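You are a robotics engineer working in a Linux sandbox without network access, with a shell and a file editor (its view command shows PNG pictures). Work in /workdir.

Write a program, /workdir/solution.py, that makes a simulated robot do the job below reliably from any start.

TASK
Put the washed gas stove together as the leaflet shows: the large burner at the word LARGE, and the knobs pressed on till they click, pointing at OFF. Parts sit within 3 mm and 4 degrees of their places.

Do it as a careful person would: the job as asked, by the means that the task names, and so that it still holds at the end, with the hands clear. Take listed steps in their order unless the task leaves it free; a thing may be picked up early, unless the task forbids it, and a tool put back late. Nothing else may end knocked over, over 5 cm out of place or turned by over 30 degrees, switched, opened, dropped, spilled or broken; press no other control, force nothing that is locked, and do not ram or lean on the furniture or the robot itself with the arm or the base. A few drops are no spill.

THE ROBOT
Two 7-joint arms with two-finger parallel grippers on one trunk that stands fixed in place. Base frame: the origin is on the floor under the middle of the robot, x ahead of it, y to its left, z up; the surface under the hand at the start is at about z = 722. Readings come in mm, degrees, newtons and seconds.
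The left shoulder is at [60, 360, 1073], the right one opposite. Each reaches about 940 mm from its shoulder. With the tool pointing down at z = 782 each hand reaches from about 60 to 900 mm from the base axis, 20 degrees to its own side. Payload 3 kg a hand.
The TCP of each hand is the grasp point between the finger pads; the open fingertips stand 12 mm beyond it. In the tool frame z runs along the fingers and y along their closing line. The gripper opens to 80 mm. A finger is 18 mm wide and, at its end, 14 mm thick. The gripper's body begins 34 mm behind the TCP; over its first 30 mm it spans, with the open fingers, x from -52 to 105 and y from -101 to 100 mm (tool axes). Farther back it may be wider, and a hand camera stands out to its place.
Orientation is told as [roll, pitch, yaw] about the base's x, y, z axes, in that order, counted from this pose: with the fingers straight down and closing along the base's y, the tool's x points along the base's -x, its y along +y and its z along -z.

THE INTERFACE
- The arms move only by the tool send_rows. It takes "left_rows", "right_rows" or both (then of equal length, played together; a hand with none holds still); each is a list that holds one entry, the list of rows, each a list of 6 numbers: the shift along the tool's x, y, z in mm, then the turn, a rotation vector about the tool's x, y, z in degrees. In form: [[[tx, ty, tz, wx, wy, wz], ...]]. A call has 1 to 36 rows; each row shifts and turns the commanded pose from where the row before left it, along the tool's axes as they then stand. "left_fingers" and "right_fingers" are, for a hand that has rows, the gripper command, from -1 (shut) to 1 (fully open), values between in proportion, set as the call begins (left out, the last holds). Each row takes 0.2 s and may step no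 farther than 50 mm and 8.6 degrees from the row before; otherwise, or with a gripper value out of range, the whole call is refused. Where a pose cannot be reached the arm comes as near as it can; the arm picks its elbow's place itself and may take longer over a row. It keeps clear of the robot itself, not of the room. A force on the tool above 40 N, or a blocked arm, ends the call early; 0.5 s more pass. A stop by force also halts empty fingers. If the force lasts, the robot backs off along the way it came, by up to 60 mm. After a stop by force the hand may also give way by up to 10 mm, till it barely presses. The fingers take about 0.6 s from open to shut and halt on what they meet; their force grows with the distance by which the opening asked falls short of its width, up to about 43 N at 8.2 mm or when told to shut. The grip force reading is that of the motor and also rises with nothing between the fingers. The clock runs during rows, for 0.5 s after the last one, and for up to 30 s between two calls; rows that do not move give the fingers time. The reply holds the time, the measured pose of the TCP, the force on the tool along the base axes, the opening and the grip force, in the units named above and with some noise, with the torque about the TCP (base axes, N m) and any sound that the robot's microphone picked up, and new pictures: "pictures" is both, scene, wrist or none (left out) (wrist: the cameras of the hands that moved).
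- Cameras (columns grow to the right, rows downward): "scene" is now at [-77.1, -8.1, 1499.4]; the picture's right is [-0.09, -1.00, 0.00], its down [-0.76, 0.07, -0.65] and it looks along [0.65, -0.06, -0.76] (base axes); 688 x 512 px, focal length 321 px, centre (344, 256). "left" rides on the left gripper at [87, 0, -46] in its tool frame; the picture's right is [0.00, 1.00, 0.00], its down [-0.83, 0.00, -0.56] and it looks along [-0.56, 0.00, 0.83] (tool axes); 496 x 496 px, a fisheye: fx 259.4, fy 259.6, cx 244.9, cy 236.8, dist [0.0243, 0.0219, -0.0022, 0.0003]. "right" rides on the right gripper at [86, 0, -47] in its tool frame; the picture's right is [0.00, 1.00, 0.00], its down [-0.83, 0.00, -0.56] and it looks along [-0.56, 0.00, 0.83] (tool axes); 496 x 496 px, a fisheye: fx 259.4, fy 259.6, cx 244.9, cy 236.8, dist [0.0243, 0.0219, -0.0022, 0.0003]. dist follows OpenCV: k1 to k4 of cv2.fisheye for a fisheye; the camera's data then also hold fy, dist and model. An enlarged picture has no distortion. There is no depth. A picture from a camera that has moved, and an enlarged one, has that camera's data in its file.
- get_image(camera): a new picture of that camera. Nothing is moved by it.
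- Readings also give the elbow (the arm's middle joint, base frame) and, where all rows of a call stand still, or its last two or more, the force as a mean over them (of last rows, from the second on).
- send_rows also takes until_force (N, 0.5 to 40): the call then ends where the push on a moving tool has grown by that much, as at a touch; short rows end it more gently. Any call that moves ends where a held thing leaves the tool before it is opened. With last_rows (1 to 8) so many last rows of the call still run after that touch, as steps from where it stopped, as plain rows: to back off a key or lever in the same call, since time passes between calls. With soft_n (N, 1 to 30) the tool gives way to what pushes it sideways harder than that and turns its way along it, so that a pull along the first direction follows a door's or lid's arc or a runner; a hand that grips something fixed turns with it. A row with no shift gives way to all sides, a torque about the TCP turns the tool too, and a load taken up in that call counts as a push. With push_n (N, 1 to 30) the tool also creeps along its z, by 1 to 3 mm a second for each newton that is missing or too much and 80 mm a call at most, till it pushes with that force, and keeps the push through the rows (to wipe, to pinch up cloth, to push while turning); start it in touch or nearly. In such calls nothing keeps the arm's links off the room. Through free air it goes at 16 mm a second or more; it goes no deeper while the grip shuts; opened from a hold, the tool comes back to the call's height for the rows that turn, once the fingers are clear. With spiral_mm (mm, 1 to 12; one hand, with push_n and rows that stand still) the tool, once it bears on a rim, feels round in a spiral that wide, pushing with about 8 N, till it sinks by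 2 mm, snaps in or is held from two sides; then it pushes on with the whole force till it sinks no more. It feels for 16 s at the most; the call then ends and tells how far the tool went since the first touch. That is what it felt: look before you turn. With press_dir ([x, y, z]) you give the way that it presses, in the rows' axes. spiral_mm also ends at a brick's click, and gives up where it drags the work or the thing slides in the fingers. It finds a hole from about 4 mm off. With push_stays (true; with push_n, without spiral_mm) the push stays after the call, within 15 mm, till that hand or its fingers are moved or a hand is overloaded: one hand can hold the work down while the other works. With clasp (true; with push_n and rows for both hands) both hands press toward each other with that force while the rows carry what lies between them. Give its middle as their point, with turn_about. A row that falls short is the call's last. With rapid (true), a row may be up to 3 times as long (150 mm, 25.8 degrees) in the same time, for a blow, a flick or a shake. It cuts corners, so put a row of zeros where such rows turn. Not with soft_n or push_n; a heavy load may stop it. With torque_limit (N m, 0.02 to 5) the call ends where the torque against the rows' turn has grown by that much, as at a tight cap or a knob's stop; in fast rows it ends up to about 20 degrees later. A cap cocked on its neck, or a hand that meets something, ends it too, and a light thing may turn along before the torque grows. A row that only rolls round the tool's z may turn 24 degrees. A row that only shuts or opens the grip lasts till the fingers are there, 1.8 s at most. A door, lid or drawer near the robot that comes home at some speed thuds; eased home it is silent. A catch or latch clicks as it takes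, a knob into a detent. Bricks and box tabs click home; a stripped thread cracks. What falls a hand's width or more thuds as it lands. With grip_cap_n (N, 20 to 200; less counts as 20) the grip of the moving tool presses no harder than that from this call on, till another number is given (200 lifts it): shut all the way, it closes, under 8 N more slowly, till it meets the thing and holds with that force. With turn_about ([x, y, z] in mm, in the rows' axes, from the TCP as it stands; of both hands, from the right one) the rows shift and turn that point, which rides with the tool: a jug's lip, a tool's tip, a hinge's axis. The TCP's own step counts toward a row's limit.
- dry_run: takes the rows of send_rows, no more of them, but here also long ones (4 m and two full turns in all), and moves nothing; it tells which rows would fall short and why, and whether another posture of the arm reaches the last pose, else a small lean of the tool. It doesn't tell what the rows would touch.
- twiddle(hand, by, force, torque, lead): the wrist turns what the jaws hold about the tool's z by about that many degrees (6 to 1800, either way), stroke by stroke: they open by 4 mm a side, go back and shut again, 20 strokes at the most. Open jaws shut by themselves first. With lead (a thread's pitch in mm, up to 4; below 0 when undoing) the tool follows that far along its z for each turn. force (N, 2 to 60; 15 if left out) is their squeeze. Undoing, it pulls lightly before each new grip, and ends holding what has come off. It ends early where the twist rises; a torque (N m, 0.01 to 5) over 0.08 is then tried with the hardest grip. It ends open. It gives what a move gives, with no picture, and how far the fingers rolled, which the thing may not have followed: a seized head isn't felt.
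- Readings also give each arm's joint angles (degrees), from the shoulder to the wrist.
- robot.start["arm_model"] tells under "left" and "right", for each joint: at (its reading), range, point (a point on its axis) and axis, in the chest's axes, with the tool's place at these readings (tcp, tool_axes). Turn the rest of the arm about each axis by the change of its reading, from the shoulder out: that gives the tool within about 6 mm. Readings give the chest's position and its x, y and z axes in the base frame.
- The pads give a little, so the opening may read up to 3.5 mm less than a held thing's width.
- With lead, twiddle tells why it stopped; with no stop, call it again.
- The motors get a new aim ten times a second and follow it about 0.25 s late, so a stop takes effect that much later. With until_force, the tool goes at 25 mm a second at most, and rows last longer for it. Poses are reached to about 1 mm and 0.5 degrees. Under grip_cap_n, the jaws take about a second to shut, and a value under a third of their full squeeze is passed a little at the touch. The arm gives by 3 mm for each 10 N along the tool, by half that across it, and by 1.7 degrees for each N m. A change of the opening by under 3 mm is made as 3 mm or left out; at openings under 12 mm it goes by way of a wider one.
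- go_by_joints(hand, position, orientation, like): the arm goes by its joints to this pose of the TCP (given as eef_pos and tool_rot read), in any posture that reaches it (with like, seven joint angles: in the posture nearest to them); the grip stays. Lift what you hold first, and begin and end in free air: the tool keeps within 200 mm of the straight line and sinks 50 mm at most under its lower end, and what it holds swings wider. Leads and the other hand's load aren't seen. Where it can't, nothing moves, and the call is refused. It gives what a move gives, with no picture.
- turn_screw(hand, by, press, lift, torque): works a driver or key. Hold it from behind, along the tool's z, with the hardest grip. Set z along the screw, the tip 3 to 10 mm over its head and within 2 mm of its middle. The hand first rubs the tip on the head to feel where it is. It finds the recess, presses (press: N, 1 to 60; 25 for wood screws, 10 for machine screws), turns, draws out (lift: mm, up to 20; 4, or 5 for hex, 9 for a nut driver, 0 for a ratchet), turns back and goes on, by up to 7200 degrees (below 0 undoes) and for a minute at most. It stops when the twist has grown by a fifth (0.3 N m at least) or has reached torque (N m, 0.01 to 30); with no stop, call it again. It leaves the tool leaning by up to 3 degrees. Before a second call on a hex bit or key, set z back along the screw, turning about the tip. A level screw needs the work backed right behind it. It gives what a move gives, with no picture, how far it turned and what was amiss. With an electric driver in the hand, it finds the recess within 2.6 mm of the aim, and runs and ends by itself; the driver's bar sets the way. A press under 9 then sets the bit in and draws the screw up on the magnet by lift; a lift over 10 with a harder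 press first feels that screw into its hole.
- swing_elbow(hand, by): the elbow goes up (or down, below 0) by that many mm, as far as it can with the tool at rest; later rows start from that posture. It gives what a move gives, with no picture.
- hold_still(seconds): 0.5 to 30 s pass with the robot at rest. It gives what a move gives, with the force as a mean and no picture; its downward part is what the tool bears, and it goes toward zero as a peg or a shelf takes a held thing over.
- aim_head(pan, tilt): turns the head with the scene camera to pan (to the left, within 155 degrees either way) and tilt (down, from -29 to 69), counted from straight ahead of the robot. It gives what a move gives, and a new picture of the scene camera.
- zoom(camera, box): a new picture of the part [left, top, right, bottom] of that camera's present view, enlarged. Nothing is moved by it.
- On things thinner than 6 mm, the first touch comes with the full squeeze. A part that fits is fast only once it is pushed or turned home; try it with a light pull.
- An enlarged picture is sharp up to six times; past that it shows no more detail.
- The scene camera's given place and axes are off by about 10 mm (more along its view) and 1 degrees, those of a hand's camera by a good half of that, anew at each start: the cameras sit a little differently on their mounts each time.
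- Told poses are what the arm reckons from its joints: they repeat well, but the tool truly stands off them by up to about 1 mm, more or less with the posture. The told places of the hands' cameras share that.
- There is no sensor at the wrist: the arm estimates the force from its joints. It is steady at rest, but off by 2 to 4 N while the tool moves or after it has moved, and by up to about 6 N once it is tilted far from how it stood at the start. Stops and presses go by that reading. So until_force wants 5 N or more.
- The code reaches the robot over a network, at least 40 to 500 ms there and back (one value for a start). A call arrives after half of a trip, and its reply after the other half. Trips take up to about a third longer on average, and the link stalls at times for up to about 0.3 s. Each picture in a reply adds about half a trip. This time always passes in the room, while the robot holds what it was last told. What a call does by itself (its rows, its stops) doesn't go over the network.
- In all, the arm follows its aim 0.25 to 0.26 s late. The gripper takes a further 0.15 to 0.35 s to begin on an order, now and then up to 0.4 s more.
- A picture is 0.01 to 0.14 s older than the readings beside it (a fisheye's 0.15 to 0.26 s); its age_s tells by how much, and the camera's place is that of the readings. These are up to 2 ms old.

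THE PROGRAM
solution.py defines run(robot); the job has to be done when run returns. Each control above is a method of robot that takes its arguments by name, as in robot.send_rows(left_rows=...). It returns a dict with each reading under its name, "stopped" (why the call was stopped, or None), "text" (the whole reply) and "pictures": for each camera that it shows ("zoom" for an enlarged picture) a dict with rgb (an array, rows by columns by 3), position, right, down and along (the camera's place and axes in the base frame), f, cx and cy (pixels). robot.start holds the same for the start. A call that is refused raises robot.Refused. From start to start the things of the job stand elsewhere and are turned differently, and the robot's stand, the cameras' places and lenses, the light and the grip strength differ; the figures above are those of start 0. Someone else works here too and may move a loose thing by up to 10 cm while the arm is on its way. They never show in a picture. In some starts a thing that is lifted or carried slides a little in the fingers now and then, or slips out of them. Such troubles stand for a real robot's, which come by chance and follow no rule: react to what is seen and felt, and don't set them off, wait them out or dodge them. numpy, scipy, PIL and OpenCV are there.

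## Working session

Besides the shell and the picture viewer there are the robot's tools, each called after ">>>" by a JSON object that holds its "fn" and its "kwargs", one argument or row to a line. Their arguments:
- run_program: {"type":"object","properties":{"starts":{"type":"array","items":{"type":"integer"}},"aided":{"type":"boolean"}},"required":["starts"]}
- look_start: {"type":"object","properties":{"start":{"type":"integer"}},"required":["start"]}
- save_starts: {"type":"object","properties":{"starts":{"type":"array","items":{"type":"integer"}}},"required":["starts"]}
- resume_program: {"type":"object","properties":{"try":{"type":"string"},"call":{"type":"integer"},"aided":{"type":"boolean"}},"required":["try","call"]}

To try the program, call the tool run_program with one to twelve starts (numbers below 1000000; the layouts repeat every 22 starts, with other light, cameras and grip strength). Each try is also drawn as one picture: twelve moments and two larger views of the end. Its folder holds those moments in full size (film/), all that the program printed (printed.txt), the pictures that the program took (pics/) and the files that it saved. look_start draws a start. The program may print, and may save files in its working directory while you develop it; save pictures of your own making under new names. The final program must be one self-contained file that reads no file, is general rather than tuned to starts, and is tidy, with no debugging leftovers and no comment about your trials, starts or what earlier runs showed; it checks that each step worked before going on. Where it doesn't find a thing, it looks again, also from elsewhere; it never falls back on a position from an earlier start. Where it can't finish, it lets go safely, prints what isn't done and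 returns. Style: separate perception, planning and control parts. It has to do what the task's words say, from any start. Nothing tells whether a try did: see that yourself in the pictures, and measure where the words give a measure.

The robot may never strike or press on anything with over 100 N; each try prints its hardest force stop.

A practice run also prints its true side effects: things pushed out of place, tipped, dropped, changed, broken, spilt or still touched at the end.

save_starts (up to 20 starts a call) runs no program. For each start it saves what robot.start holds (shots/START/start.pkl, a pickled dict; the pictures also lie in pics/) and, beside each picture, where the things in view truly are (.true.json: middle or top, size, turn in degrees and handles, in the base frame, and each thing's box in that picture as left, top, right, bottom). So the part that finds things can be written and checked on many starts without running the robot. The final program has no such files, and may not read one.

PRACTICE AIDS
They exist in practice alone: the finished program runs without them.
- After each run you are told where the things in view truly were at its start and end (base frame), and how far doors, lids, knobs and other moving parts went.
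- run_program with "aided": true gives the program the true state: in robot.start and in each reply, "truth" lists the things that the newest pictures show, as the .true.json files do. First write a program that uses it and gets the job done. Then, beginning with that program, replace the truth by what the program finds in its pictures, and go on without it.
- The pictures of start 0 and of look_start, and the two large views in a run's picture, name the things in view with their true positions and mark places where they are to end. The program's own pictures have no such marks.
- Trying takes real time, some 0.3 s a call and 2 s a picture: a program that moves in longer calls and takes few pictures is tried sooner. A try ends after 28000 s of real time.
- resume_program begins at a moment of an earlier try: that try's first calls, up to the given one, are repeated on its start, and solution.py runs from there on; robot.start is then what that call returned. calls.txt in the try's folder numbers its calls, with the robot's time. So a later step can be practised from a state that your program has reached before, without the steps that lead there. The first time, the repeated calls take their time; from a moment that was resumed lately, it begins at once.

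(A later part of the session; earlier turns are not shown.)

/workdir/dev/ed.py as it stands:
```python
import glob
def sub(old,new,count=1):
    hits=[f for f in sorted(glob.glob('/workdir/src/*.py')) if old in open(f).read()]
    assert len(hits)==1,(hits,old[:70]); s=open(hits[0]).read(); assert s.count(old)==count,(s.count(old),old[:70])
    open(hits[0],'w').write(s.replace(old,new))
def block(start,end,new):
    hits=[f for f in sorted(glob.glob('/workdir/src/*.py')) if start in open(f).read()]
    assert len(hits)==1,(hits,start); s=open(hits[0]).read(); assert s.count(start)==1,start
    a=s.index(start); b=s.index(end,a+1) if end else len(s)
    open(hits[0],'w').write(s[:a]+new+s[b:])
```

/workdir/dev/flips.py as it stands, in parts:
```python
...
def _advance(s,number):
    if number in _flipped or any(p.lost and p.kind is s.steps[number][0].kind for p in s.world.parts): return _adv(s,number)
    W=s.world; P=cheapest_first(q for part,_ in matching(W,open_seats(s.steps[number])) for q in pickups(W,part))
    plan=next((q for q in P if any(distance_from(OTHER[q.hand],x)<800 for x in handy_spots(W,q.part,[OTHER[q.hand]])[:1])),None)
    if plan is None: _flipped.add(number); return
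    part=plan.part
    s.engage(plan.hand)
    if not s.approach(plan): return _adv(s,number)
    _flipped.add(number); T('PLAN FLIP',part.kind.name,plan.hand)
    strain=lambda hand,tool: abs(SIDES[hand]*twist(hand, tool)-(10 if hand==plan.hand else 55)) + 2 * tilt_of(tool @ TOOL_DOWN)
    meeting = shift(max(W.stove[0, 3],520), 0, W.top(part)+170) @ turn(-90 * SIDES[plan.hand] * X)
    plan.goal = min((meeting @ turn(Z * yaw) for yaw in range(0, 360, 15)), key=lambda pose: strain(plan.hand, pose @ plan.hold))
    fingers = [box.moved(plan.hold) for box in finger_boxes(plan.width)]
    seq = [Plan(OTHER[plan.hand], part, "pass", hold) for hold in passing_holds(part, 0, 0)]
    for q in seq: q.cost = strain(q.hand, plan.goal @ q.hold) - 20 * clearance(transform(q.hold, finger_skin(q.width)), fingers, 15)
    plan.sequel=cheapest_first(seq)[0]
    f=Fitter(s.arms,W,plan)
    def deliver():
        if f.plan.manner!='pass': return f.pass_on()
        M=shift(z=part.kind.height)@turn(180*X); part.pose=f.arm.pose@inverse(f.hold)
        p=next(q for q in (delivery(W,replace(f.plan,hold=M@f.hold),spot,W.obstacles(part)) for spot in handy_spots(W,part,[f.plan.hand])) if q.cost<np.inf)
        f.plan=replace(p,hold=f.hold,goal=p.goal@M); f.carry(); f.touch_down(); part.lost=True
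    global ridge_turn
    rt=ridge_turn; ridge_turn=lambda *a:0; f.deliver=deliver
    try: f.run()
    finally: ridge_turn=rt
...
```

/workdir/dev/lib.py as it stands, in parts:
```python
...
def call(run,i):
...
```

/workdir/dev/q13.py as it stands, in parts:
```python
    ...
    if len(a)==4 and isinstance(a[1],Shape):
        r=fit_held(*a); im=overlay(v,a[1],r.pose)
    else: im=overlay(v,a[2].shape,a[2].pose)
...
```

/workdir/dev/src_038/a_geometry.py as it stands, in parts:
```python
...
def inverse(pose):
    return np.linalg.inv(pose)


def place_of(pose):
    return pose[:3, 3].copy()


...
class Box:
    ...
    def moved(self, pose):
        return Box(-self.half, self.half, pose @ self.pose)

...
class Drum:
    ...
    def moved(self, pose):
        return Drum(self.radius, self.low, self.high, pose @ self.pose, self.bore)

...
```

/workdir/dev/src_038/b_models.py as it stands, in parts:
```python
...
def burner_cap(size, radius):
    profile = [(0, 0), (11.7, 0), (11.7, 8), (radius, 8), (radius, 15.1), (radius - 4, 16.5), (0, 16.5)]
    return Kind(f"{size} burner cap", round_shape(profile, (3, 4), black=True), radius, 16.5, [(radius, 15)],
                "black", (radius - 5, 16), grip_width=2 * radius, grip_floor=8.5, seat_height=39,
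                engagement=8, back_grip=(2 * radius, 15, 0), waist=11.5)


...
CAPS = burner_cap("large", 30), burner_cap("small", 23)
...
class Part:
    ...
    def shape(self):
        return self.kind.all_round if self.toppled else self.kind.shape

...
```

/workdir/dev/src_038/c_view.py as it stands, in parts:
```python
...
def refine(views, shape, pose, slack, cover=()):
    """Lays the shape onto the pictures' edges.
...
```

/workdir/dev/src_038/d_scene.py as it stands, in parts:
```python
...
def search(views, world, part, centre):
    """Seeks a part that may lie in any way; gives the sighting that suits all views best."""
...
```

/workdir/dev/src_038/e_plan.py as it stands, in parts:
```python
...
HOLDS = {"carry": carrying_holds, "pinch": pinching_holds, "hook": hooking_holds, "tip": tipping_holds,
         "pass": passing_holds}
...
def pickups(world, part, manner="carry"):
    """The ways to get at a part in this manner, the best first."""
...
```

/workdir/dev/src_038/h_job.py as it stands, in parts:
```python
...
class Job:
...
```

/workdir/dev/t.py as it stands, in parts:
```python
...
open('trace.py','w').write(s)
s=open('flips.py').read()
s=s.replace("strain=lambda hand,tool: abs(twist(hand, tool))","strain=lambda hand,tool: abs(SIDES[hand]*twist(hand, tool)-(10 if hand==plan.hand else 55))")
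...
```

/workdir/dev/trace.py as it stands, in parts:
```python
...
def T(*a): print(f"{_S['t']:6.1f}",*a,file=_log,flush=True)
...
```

View /workdir/dev/o.png

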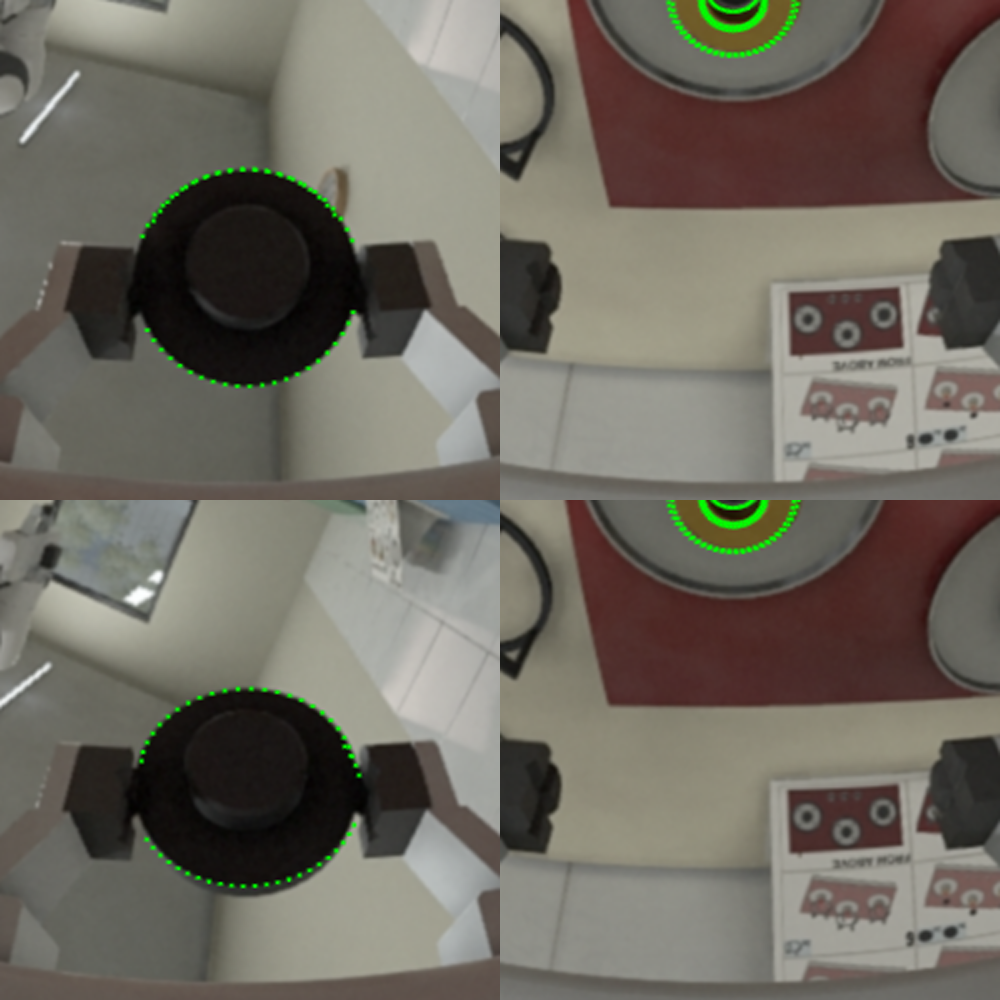

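```bash
cd /workdir/dev && cat > q14.py <<'E'
from lib import *
import lib
for f in sorted(glob.glob('/workdir/runs/0[23]*/trace.txt')):
    run=f.split('/')[3]; L=open(f).read().split('\n')
    if int(run[:3])<26: continue
    for i,l in enumerate(L):
        if "'pass'" in l and 'cap' in l:
            s=[m for m in L[:i] if ' search ' in m][-1]
            blk=list(itertools.takewhile(lambda m:'PLAN' not in m,L[i+1:]))
            fh=[m for m in blk if 'fit_held' in m]
            if not fh: continue
            k=int(re.search(r'#(\d+)',fh[0]).group(1)); v,shape,tool,hold=call(run,k)
            firm=refine([v],shape.moved(inverse(hold)),tool,(1,1,0,.1,.1,1))
            sq=lambda x:re.sub(r'\s+',' ',x)
            print(run[:3],run[9:],'tilt',s.split()[-1],*[sq(m.split('fit_held')[1]) for m in fh[:2]],'| firm',round(firm.agreement,2),round(firm.clarity,2),place_of(inverse(tool)@firm.pose)[:2].round(1),[m.split('SETBACK')[1][:22] for m in blk if 'SETBACK' in m])
E
python3 q14.py; grep -n "def refine" -A48 ../src/c_view.py
```

```text
026 16 tilt 179  0.83+0.78 [-1.9 -0.1 0.6][ 0. -1.6 0. ]  0.90+0.70 [-0.7 -0.9 1.9][-0.1 1.1 -0. ] | firm 0.85 0.0 [-1.  -0.1] []
026 20 tilt 178  0.88+0.75 [-1. 0.2 0.4][-0.9 0.9 -0.2]  0.91+0.71 [-1. -0.2 0.9][ 0.1 0.4 -0. ] | firm 0.65 0.0 [-0.6  0.3] []
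026 21 tilt 179  0.84+0.73 [-1.5 -0.5 1.3][ 0.1 -1.1 -0. ]  0.91+0.73 [-0.2 -0.6 -0. ][0. 0. 0.] | firm 0.6 0.0 [ 0.3 -0.9] []
026 40 tilt 178  0.92+0.70 [-1.6 0.2 -0.2][-0. 0.9 -0. ]  0.96+0.79 [-2.2 0. 1.4][ 0.5 -0. 0. ] | firm 0.89 0.0 [-1.4  0.3] []
027 16 tilt 170  0.58+0.53 [-4.5 -0.1 3.3][-0.3 10.4 -0. ]  0.90+0.62 [ 0.3 -0.5 2.4][-1.2 -5.2 -0. ] | firm 0.2 0.0 [-0.8 -0.7] []
027 19 tilt 180  0.93+0.77 [-1. 0. -0.6][ 0.1 0.4 -0. ]  0.96+0.69 [ 0.8 -0.1 -0. ][0. 0. 0.] | firm 0.83 0.0 [-1.7  0.2] []
027 41 tilt 179  0.88+0.77 [ 0.2 -0.1 -0. ][0. 0. 0.]  0.98+0.72 [ 0. -0.2 1.5][-0.3 0.3 -0. ] | firm 0.89 0.0 [ 0.2 -0.1] []
028 111 tilt 178  0.87+0.77 [ 0.4 -0.2 0. ][-0. -0. -0.]  0.96+0.73 [-0.3 0.1 3.1][ 1.1 -0.6 0. ] | firm 0.8 0.0 [ 0.4 -0.2] []
028 111 tilt 178  0.90+0.70 [-1.2 -0.1 1.3][-0. 1.1 -0. ]  0.89+0.75 [ 0.5 -0.5 0.9][ 0. -0.2 -0. ] | firm 0.4 0.0 [-0.3 -0.1] []
029 119 tilt 179  0.92+0.78 [-1.3 0.1 -0. ][-0.1 0.4 -0. ]  0.88+0.72 [-0.3 0.1 2.6][-0.7 0.2 0. ] | firm 0.94 0.0 [-1.2  0.1] []
030 124 tilt 179  0.96+0.78 [-0.3 -0.3 -0.5][-0.5 -0.8 -0. ]  0.94+0.82 [-1.3 -0.1 -0.4][ 0.2 0.4 -0. ] | firm 0.57 0.0 [-0.6 -0.4] []
030 124 tilt 179  0.92+0.79 [ 0.3 -0.7 -0. ][ 0. -0. 0.]  0.82+0.67 [-0.6 0.3 -0.6][0.7 0.3 0. ] | firm 0.82 0.0 [ 0.3 -0.7] []
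034 134 tilt 177  0.88+0.71 [-2.3 -0.9 1.4][-0.4 2.3 -0. ]  0.94+0.70 [-1.4 -0.3 1.3][-0.8 0.2 -0. ] | firm 0.62 0.0 [ 1.4 -0.1] []
038 184 tilt 173  0.91+0.83 [ 1.6 -0.4 4.5][ -0.5 -30.7 -0.2] | firm 0.25 0.0 [0.6 0.7] [' the fingers missed th']
038 184 tilt 179  0.78+0.76 [-2.9 -0.1 -2.3][-0.1 4.1 -0. ] | firm 0.7 0.0 [-4.3  0.1] [' the fingers missed th']
193:def refine(views, shape, pose, slack, cover=()):
194-    """Lays the shape onto the pictures' edges.
195-
196-    The slack tells how far the pose may stray along and about its own axes.
197-    """
198-    prior, stiffness = pose, np.diag(1 / np.maximum(slack, 1e-3) ** 2)
199-    for reach in (6, 4, 3, 2, 2):
200-        if reach >= 4:
201-            edges = [visible_edges(view, shape, pose, cover) for view in views]
202-        matches = [match_edges(view, pose, *edge, reach) for view, edge in zip(views, edges) if len(edge[0]) >= 12]
203-        if not matches:
204-            return Sighting(pose)
205-        points, pixels, normals, offsets, found, slopes = map(np.concatenate, zip(*matches))
206-        back = inverse(pose) @ prior
207-        pull = stiffness @ np.r_[place_of(back), turn_vector(back)]
208-        change = np.zeros(6)
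209-        for _ in range(5):
210-            weights = found / (1 + ((offsets - slopes @ change) / (0.35 * reach)) ** 2) ** 2
211-            weighted = slopes.T * weights
212-            change = np.linalg.solve(weighted @ slopes + stiffness, weighted @ offsets + pull)
213-        pose = nudged(pose, change)
214-    tolerance = max(0.8, 0.35 * pixels_per_mm(views[0], place_of(pose)))
215-    good = found & (np.abs(offsets - slopes @ change) < tolerance)
216-    return Sighting(pose, good.mean(), points[good], pixels[good], normals[good])
217-
218-
219-def lattice(axes, halves, steps):
220-    """All offsets along the axes, up to half a range either way."""
221-    spans = [span(half, step) for half, step in zip(halves, steps)]
222-    return np.stack(np.meshgrid(*spans), -1).reshape(-1, len(spans)) @ np.array(axes)
223-
224-
225-def locate(views, shape, guesses, scope, slack, cover=(), depth=0.0, plane=(X, Y)):
226-    """Finds a shape near one of the guessed poses.
227-
228-    It is sought within scope along the plane's axes, and within depth along the first view's line of sight.
229-    """
230-    middle, eye = place_of(guesses[0]), views[0].eye
231-    axes = [*plane, unit(middle - eye)]
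232-    finest = 1.5 / pixels_per_mm(views[0], middle)
233-    stretch = 0.7 * length(middle - eye) / length(shape.points - shape.points.mean(0)).max()
234-    stretch = max(stretch, 1.5) if len(views) == 1 else 1.5
235-    step = max(scope / 10, finest)
236-    while True:
237-        offsets = lattice(axes, (scope, scope, depth), (step, step, step * stretch))
238-        found = sweep(views, shape, guesses, offsets, step, cover)[:3]
239-        guesses = [pose for _, pose in found]
240-        if step <= finest:
241-            return best_of(replace(refine(views, shape, pose, slack, cover), clarity=score) for score, pose in found)
```

```bash
cd /workdir && grep " 72[0-6]\.[0-9] s\| 82[4-9]\.[0-9] s" runs/038_start184/calls.txt; cat > solution.py <<'E'
import cv2, numpy as np
def run(robot):
    for k in ('left_eef_pos','left_tool_rot','left_opening','left_wrist_force','right_eef_pos','right_tool_rot','right_opening','right_wrist_force'): print(k,robot.start[k])
    r=robot.hold_still(seconds=1); print(r['left_opening'],r['right_opening'])
    ims=[]
    for h in ('left','right'):
        r=robot.get_image(camera=h); ims.append(np.asarray(r['pictures'][h]['rgb'],np.uint8)[...,::-1])
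        print([t for t in r.get('truth',[]) if 'small burner cap' in t['name']])
    cv2.imwrite('both.png',np.hstack(ims))
E
```

```text
316 722.3 s send_rows
317 724.2 s send_rows
318 725.9 s send_rows
358 824.2 s send_rows
359 826.5 s send_rows
360 828.4 s send_rows
```

>>> {"fn": "resume_program", "kwargs": {
  "try": "038_start184",
  "call": 360,
  "aided": true
}}

```text
start 184: the program ran to its end; ended at 832 s after 3 calls; force stops 0; side effects: st cap2 is still touched; picture: runs/039_start184/film.png
truly, at the start (base frame, mm): drip pan middle [378.0, 449.0, 726.0], turned -90.0 degrees; large burner base middle [761.0, 340.0, 736.0], turned -90.0 degrees; large flame ring middle [755.0, -21.0, 728.0], turned -67.0 degrees; large burner cap middle [320.0, 604.0, 728.0], turned -39.0 degrees; pan support middle [414.0, -302.0, 750.0], turned -89.0 degrees; drip pan middle [563.0, 457.0, 726.0], turned -86.0 degrees; small burner base middle [759.0, 204.0, 736.0], turned -63.0 degrees; small flame ring middle [761.0, -118.0, 728.0], turned 166.0 degrees; small burner cap middle [505.0, 601.0, 728.0], turned -121.0 degrees; pan support middle [621.0, -314.0, 750.0], turned -85.0 degrees; drip pan middle [870.0, 487.0, 726.0], turned 16.0 degrees; small burner base middle [763.0, 83.0, 736.0], turned 22.0 degrees; small flame ring middle [769.0, -230.0, 728.0], turned 86.0 degrees; small burner cap middle [689.0, 509.0, 728.0], turned -159.0 degrees; pan support middle [848.0, -392.0, 750.0], turned 40.0 degrees; stove knob middle [419.0, -504.0, 734.0], turned 54.0 degrees
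truly, at the end (base frame, mm): drip pan middle [486.0, 270.0, 798.0], turned -102.0 degrees; large burner base middle [486.0, 269.0, 810.0], turned -103.0 degrees; large flame ring middle [485.0, 269.0, 830.0], turned -110.0 degrees; large burner cap middle [320.0, 604.0, 728.0], turned -39.0 degrees; pan support middle [414.0, -302.0, 750.0], turned -89.0 degrees; drip pan middle [578.0, 83.0, 798.0], turned -99.0 degrees; small burner base middle [578.0, 83.0, 810.0], turned 14.0 degrees; small flame ring middle [499.0, -109.0, 830.0], turned 93.0 degrees; small burner cap middle [505.0, 601.0, 728.0], turned -121.0 degrees; pan support middle [621.0, -314.0, 750.0], turned -85.0 degrees; drip pan middle [500.0, -110.0, 798.0], turned -43.0 degrees; small burner base middle [500.0, -110.0, 810.0], turned 94.0 degrees; small flame ring middle [578.0, 83.0, 830.0], turned 73.0 degrees; small burner cap middle [519.0, -12.0, 995.0], turned -100.0 degrees; pan support middle [848.0, -392.0, 750.0], turned 40.0 degrees; stove knob middle [419.0, -504.0, 734.0], turned 54.0 degrees
left_eef_pos [521.9, 1.0, 996.2]
left_tool_rot [-47.3, -57.0, -47.7]
left_opening 44.6
left_wrist_force [3.6, 4.5, 1.1]
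right_eef_pos [519.6, -19.5, 994.9]
right_tool_rot [94.5, 29.8, 0.7]
right_opening 16.2
right_wrist_force [-6.4, 2.4, -2.0]
44.6 16.2
[{'name': 'small burner cap', 'centre': [505.0, 601.0, 728.0], 'size': [46.0, 46.0, 16.0], 'yaw': -121.0, 'tilt': 0, 'foot_top_z': [719.0, 736.0]}, {'name': 'small burner cap', 'centre': [519.0, -12.0, 995.0], 'size': [46.0, 46.0, 16.0], 'yaw': -100.0, 'tilt': 30, 'foot_top_z': [976.0, 1014.0]}]
[{'name': 'small burner cap', 'centre': [505.0, 601.0, 728.0], 'size': [46.0, 46.0, 16.0], 'yaw': -121.0, 'tilt': 0, 'foot_top_z': [719.0, 736.0]}, {'name': 'small burner cap', 'centre': [519.0, -12.0, 995.0], 'size': [46.0, 46.0, 16.0], 'yaw': -100.0, 'tilt': 30, 'foot_top_z': [976.0, 1014.0]}]
```

View /workdir/runs/039_start184/both.png

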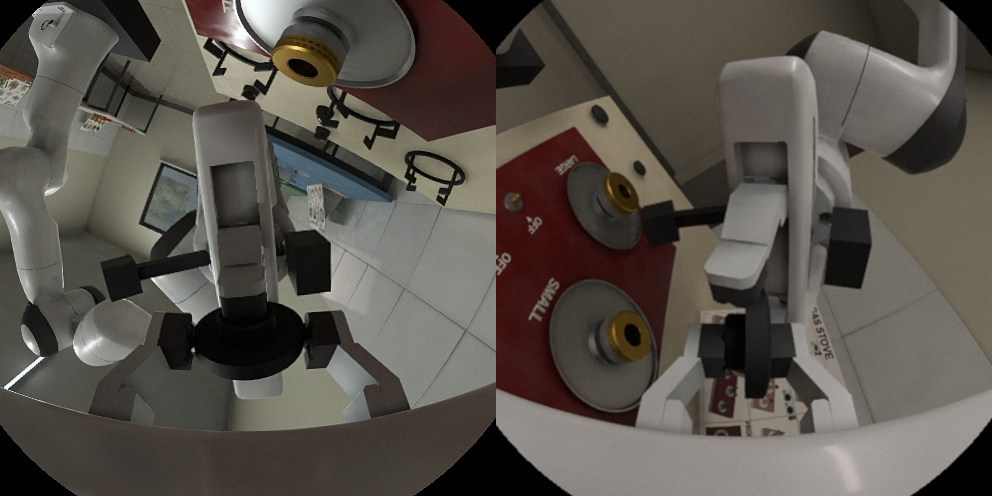

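```bash
cd /workdir && cat src/*.py > solution.py
```

```text
(no output)
```

```bash
cd /workdir/dev && python3 - <<'E'
from ed import *
sub("engagement=8, back_grip=(2 * radius, 15, 0), waist=11.5)","engagement=8, back_grip=(23.4, 7, 0), waist=11.5)")
s=open('flips.py').read()
s=s.replace("if number in _flipped or any(","if number!=3 or len(_flipped)>2 or any(").replace("for q in pickups(W,part))","if part not in _flipped for q in pickups(W,part))").replace("if plan is None: _flipped.add(number); return","if plan is None: _flipped.update((1,2,3)); return").replace("_flipped.add(number); T(","_flipped.add(part); T(")
s+='''
_std=Job.steps_to_do
Job.steps_to_do=lambda s:[n for n in _std(s) if n<4]
_ph=HOLDS['pass']
def _pholds(part,pitch,outward):
    k=[p for p in _S['job'].world.parts if p.kind in CAPS].index(part) if part.kind in CAPS else 0
    return _ph(part,pitch,outward) if pitch>=(-99,10,24)[k] else []
HOLDS['pass']=_pholds
'''
open('flipcaps.py','w').write(s)
E
cd ..; cat src/*.py dev/trace.py dev/flipcaps.py > solution.py
```

```text
(no output)
```

>>> {"fn": "run_program", "kwargs": {
  "starts": [181,185]
}}

```text
start 181: the program ran to its end; ended at 1031 s after 504 calls; force stops 0; side effects: none; picture: runs/040_start181/film.png
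truly, at the start (base frame, mm): drip pan middle [387.0, 386.0, 723.0], turned -84.0 degrees; large burner base middle [752.0, 250.0, 732.0], turned 94.0 degrees; large flame ring middle [747.0, -92.0, 724.0], turned -104.0 degrees; large burner cap middle [587.0, 551.0, 724.0], turned -44.0 degrees; pan support middle [381.0, -459.0, 747.0], turned -168.0 degrees; drip pan middle [578.0, 375.0, 723.0], turned 170.0 degrees; small burner base middle [773.0, 153.0, 732.0], turned -113.0 degrees; small flame ring middle [759.0, -230.0, 724.0], turned -91.0 degrees; small burner cap middle [437.0, 521.0, 724.0], turned -123.0 degrees; pan support middle [607.0, -455.0, 747.0], turned -80.0 degrees; drip pan middle [877.0, 394.0, 723.0], turned -82.0 degrees; small burner base middle [782.0, 53.0, 732.0], turned -67.0 degrees; small flame ring middle [820.0, -499.0, 724.0], turned -148.0 degrees; small burner cap middle [337.0, 561.0, 724.0], turned 114.0 degrees; pan support middle [906.0, -355.0, 747.0], turned -12.0 degrees; stove knob middle [342.0, -666.0, 730.0], turned -142.0 degrees
truly, at the end (base frame, mm): drip pan middle [560.0, -26.0, 795.0], turned -130.0 degrees; large burner base middle [478.0, 165.0, 806.0], turned 64.0 degrees; large flame ring middle [478.0, 165.0, 826.0], turned -151.0 degrees; large burner cap middle [477.0, 166.0, 835.0], turned -119.0 degrees; pan support middle [381.0, -459.0, 747.0], turned -168.0 degrees; drip pan middle [472.0, -214.0, 795.0], turned 109.0 degrees; small burner base middle [560.0, -25.0, 806.0], turned -144.0 degrees; small flame ring middle [472.0, -214.0, 826.0], turned -77.0 degrees; small burner cap middle [472.0, -214.0, 835.0], turned 25.0 degrees; pan support middle [607.0, -455.0, 747.0], turned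 -80.0 degrees; drip pan middle [479.0, 166.0, 795.0], turned -113.0 degrees; small burner base middle [472.0, -214.0, 806.0], turned -143.0 degrees; small flame ring middle [561.0, -25.0, 826.0], turned -104.0 degrees; small burner cap middle [561.0, -25.0, 835.0], turned -51.0 degrees; pan support middle [906.0, -355.0, 747.0], turned -12.0 degrees; stove knob middle [342.0, -666.0, 730.0], turned -142.0 degrees
Setback: the large burner cap is no longer where it was seen.
Setback: the small burner cap is no longer where it was seen.
Not done: the pan support at the left burner, the pan support at the middle burner, the pan support at the right burner, the knob at the left spindle, the knob at the middle spindle, the knob at the right spindle.

start 185: the program ran to its end; ended at 973 s after 441 calls; force stops 0; side effects: none; picture: runs/040_start185/film.png
truly, at the start (base frame, mm): drip pan middle [431.0, 334.0, 734.0], turned 168.0 degrees; large burner base middle [773.0, 116.0, 744.0], turned 99.0 degrees; large flame ring middle [800.0, -111.0, 736.0], turned -95.0 degrees; large burner cap middle [390.0, 541.0, 736.0], turned -69.0 degrees; pan support middle [442.0, -510.0, 758.0], turned -46.0 degrees; drip pan middle [609.0, 540.0, 734.0], turned 106.0 degrees; small burner base middle [855.0, 253.0, 744.0], turned -65.0 degrees; small flame ring middle [787.0, -207.0, 736.0], turned 42.0 degrees; small burner cap middle [711.0, 232.0, 736.0], turned 21.0 degrees; pan support middle [736.0, -436.0, 758.0], turned -177.0 degrees; drip pan middle [744.0, 370.0, 734.0], turned -78.0 degrees; small burner base middle [796.0, -10.0, 744.0], turned -12.0 degrees; small flame ring middle [889.0, -291.0, 736.0], turned -106.0 degrees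; small burner cap middle [302.0, 515.0, 736.0], turned 36.0 degrees; pan support middle [913.0, -455.0, 758.0], turned 104.0 degrees; stove knob middle [492.0, -653.0, 742.0], turned 80.0 degrees
truly, at the end (base frame, mm): drip pan middle [596.0, -63.0, 806.0], turned 132.0 degrees; large burner base middle [480.0, 110.0, 818.0], turned 49.0 degrees; large flame ring middle [481.0, 110.0, 838.0], turned -100.0 degrees; large burner cap middle [481.0, 110.0, 847.0], turned 87.0 degrees; pan support middle [442.0, -510.0, 758.0], turned -46.0 degrees; drip pan middle [480.0, 110.0, 806.0], turned 55.0 degrees; small burner base middle [596.0, -63.0, 818.0], turned -71.0 degrees; small flame ring middle [543.0, -264.0, 838.0], turned -98.0 degrees; small burner cap middle [544.0, -265.0, 847.0], turned -177.0 degrees; pan support middle [736.0, -436.0, 758.0], turned -177.0 degrees; drip pan middle [543.0, -265.0, 806.0], turned -128.0 degrees; small burner base middle [543.0, -264.0, 818.0], turned -32.0 degrees; small flame ring middle [596.0, -64.0, 838.0], turned -82.0 degrees; small burner cap middle [597.0, -63.0, 847.0], turned 45.0 degrees; pan support middle [913.0, -455.0, 758.0], turned 104.0 degrees; stove knob middle [492.0, -653.0, 742.0], turned 80.0 degrees
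Not done: the pan support at the left burner, the pan support at the middle burner, the pan support at the right burner, the knob at the left spindle, the knob at the middle spindle, the knob at the right spindle.
```

```bash
cd /workdir; for s in 181 185; do grep -A400 -m1 "FLIP" runs/040_start$s/trace.txt | grep "PLAN\|fit_held\|SETBACK\|search\|MEET" | sed 's/  */ /g; s/burner //; s/from.*tilt/tilt/; s/\] \[[^]]*\]$/]/' | cut -c1-100; done
```

```text
 426.1 PLAN FLIP large cap left
 441.7 #49 fit_held 0.90+0.73 [ 0.3 -0.3 0.5][ 0.4 -0. 0. ]
 455.9 MEET left [ 519.9 20.8 1004. ] 58.8 [-0.8 -1.9 0.3]
 455.9 MEET right [ 518.6 -5.2 1003.9] 22.9 [-1.7 0.5 0.1]
 502.2 #50 search large cap 0.84+0.55 at [436.3 3.4 804.8] tilt 173
 515.6 PLAN right large cap [436.3 3.4 804.8] pitch 170 cost 5 ('pass', array([520. , 0. , 989.4]))
 526.3 SETBACK the large cap is no longer where it was seen
 559.6 #55 search large cap 0.88+0.54 at [435.7 5.6 802.7] tilt 179
 559.6 PLAN left large cap [435.7 5.6 802.7] pitch 180 cost 6 ('pass', array([520. , 0. , 989.4]))
 582.9 #57 fit_held 0.89+0.77 [-0.7 -0.6 -0.4][-0. 1.1 0. ]
 596.2 MEET left [520.5 4.9 989.5] 22.6 [-0.7 -3.3 0.9]
 596.2 MEET right [520.5 -20.3 989.7] 58.5 [-1. -0.7 0.5]
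 616.5 #58 fit_held 0.94+0.76 [-0. -1. 1.7][ 0.3 0.1 -0. ]
 643.3 PLAN FLIP small cap left
 659.0 #63 fit_held 0.87+0.70 [ 0.3 -0.4 -0. ][0. 0. 0.]
 671.8 MEET left [ 520.3 20.7 1012.2] 44.8 [ 0. -2.7 0.1]
 671.8 MEET right [ 520.2 -5. 1012.7] 22.2 [-1.7 -2.3 0.6]
 715.9 PLAN FLIP small cap left
 731.3 #66 fit_held 0.92+0.74 [ 0. -0.4 -0.6][-0. -0.2 -0. ]
 745.7 MEET left [ 520.2 21.2 1012.8] 44.8 [-1.5 -2.1 0.5]
 745.7 MEET right [ 519.8 -3.5 1012.8] 22.6 [-2.6 -0.9 -1.4]
 786.1 #67 search small cap 0.88+0.43 at [ 583.2 -267.3 803.6] tilt 173
 806.6 #68 search small cap 0.87+0.61 at [437.1 4.3 804.2] tilt 171
 818.5 PLAN right small cap [ 583.2 -267.3 803.6] pitch 170 cost 7 ('pass', array([520. , 0. , 997.7
 835.5 #70 fit_held 0.98+0.65 [-4.3 -0.9 0.1][-0.1 7.7 -0. ]
 849.0 MEET left [520.8 21.2 998. ] 44.4 [-1.4 -2.1 2.4]
 849.0 MEET right [520.1 -6.2 998.1] 22.2 [-0.4 -1.7 1.1]
 868.7 #71 fit_held 0.92+0.67 [ 0. -0.2 2.5][-0.3 0.3 -0. ]
 884.3 PLAN right small cap [437.1 4.3 804.2] pitch 156 cost 22 ('pass', array([520. , 0. , 997.7]))
 895.6 SETBACK the small cap is no longer where it was seen
 929.7 #78 search small cap 0.88+0.59 at [436.3 4.6 803.8] tilt 172
 941.8 PLAN right small cap [436.3 4.6 803.8] pitch 156 cost 31 ('pass', array([520. , 0. , 997.7]))
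 961.0 #80 fit_held 0.92+0.74 [-3.2 -0.6 0.5][0.4 7.1 0.2]
 974.9 MEET left [520.4 22.9 996.4] 44.8 [-1.2 -4. 2.5]
 974.9 MEET right [520.4 -7.2 998. ] 22.2 [-0.8 0.5 -0.5]
 993.5 #81 fit_held 0.98+0.68 [-0.4 -0.2 2.8][ 0.2 1.9 -0. ]
 476.6 PLAN FLIP large cap left
 492.8 #48 fit_held 0.78+0.74 [-0.7 -1. -0.7][-0.1 -0.6 0. ]
 507.4 MEET left [ 531.8 20.5 1015.3] 58.8 [ 1.2 0. -1.4]
 507.4 MEET right [ 531.3 -4.2 1015.8] 22.4 [ 0.8 -1.2 0. ]
 554.0 #49 search large cap 1.00+0.78 at [ 572.5 -493.1 742.6] tilt 178
 554.0 PLAN right large cap [ 572.5 -493.1 742.6] pitch 180 cost 2 ('pass', array([ 531.5, 0. , 1000
 578.0 #51 fit_held 0.82+0.72 [ 0.1 -0.7 -0. ][ 0. -0. -0.]
 593.4 MEET left [ 532.1 20.6 1000.8] 59.2 [0.6 1.3 1.5]
 593.4 MEET right [ 531.6 -5. 1000.4] 22.4 [ 0.1 1.1 -2.7]
 613.9 #52 fit_held 0.91+0.68 [ 1. -0.7 0. ][-0. -0. -0.]
 634.1 PLAN FLIP small cap left
 647.9 #57 fit_held 0.94+0.87 [-0.1 -0.1 -0. ][ 0. -0. -0.]
 662.8 MEET left [ 531.4 21. 1024.7] 44.7 [ 1.2 0.9 -0.2]
 662.8 MEET right [ 531.2 -4.4 1024.7] 22.4 [ 1.5 1.4 -0.9]
 708.6 PLAN FLIP small cap left
 724.1 #60 fit_held 0.96+0.81 [-1.3 -0.4 -0. ][-0. -0.2 -0. ]
 740.7 MEET left [ 531.2 21.8 1024.7] 45.1 [ 1. 0.1 -0.3]
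 740.7 MEET right [ 531.8 -5. 1025.6] 22.4 [0.7 0.1 0.8]
 785.2 #61 search small cap 0.94+0.61 at [463.1 -25.5 814.2] tilt 179
 801.8 #62 search small cap 1.00+0.78 at [ 572.7 -494. 742.4] tilt 178
 801.8 PLAN right small cap [463.1 -25.5 814.2] pitch 170 cost 14 ('pass', array([ 531.5, 0. , 1009.
 824.6 #64 fit_held 0.93+0.74 [-0.2 -0.5 1. ][-0.1 0.8 -0. ]
 840.0 MEET left [ 532.9 20.8 1008.8] 44.5 [ 1. -0.1 0.6]
 840.0 MEET right [ 532.1 -7. 1009.4] 22.4 [0.5 0.2 0.1]
 859.4 #65 fit_held 0.92+0.73 [ 2.4 -0.8 0.9][-0. -0.5 0. ]
 877.1 PLAN right small cap [ 572.7 -494. 742.4] pitch 156 cost 29 ('pass', array([ 531.5, 0. , 1009
 896.4 #69 fit_held 0.93+0.83 [ 1.2 -0.5 0.8][-0.1 -1.9 -0.1]
 911.9 MEET left [ 532.7 21. 1008.6] 44.5 [0.4 1.8 3. ]
 911.9 MEET right [ 531.7 -7.3 1009.2] 22.4 [-0.4 0.5 -1.2]
 932.7 #70 fit_held 0.79+0.63 [ 1.3 -0.4 0.8][ 0.2 -0.6 0. ]
```

```bash
cd /workdir && cp -r src dev/src_040 && cat src/*.py > solution.py && awk 'length>120' solution.py; head -32 solution.py; grep -n -i "trial\|debug\|pickle\|open(\|truth\|todo\|earlier run\|imwrite" solution.py; python3 - <<'E'
import ast,re,collections
src=open('/workdir/solution.py').read(); t=ast.parse(src)
names=[n.name for n in ast.walk(t) if isinstance(n,(ast.FunctionDef,ast.ClassDef))]
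names+=[x.id for n in t.body if isinstance(n,ast.Assign) for g in n.targets for x in ast.walk(g) if isinstance(x,ast.Name)]
names+=[(a.asname or a.name) for n in t.body if isinstance(n,(ast.Import,ast.ImportFrom)) for a in n.names]
print('unused',[n for n in set(names) if len(re.findall(r'\b'+n+r'\b',src))<2])
print(len(src.split('\n')))
E
```

```text
"""Puts the gas stove together in the order of its leaflet.

Lengths are in mm, angles in degrees, poses are 4 x 4 matrices in the base frame.
The file has five parts: geometry and models, perception, planning, control, and the job.
"""
import contextlib
import copy
import functools
import itertools
import re
from collections import Counter
from dataclasses import dataclass, field, replace

import cv2
import numpy as np
from scipy.optimize import least_squares
from scipy.spatial.transform import Rotation

# ======================================================================================
# Geometry
# ======================================================================================

X, Y, Z = np.eye(3)
TOOL_DOWN = np.diag([-1.0, 1.0, -1.0, 1.0])


def shift(x=0.0, y=0.0, z=0.0):
    pose = np.eye(4)
    pose[:3, 3] = x, y, z
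    return pose


1247:def in_the_open(world, hand, pose):
1258:    detour = [in_the_open(world, hand, pose) for pose in ends] if beside_leaflet or swing(hand, *ends) > 6 else []
unused ['__post_init__']
2415
```

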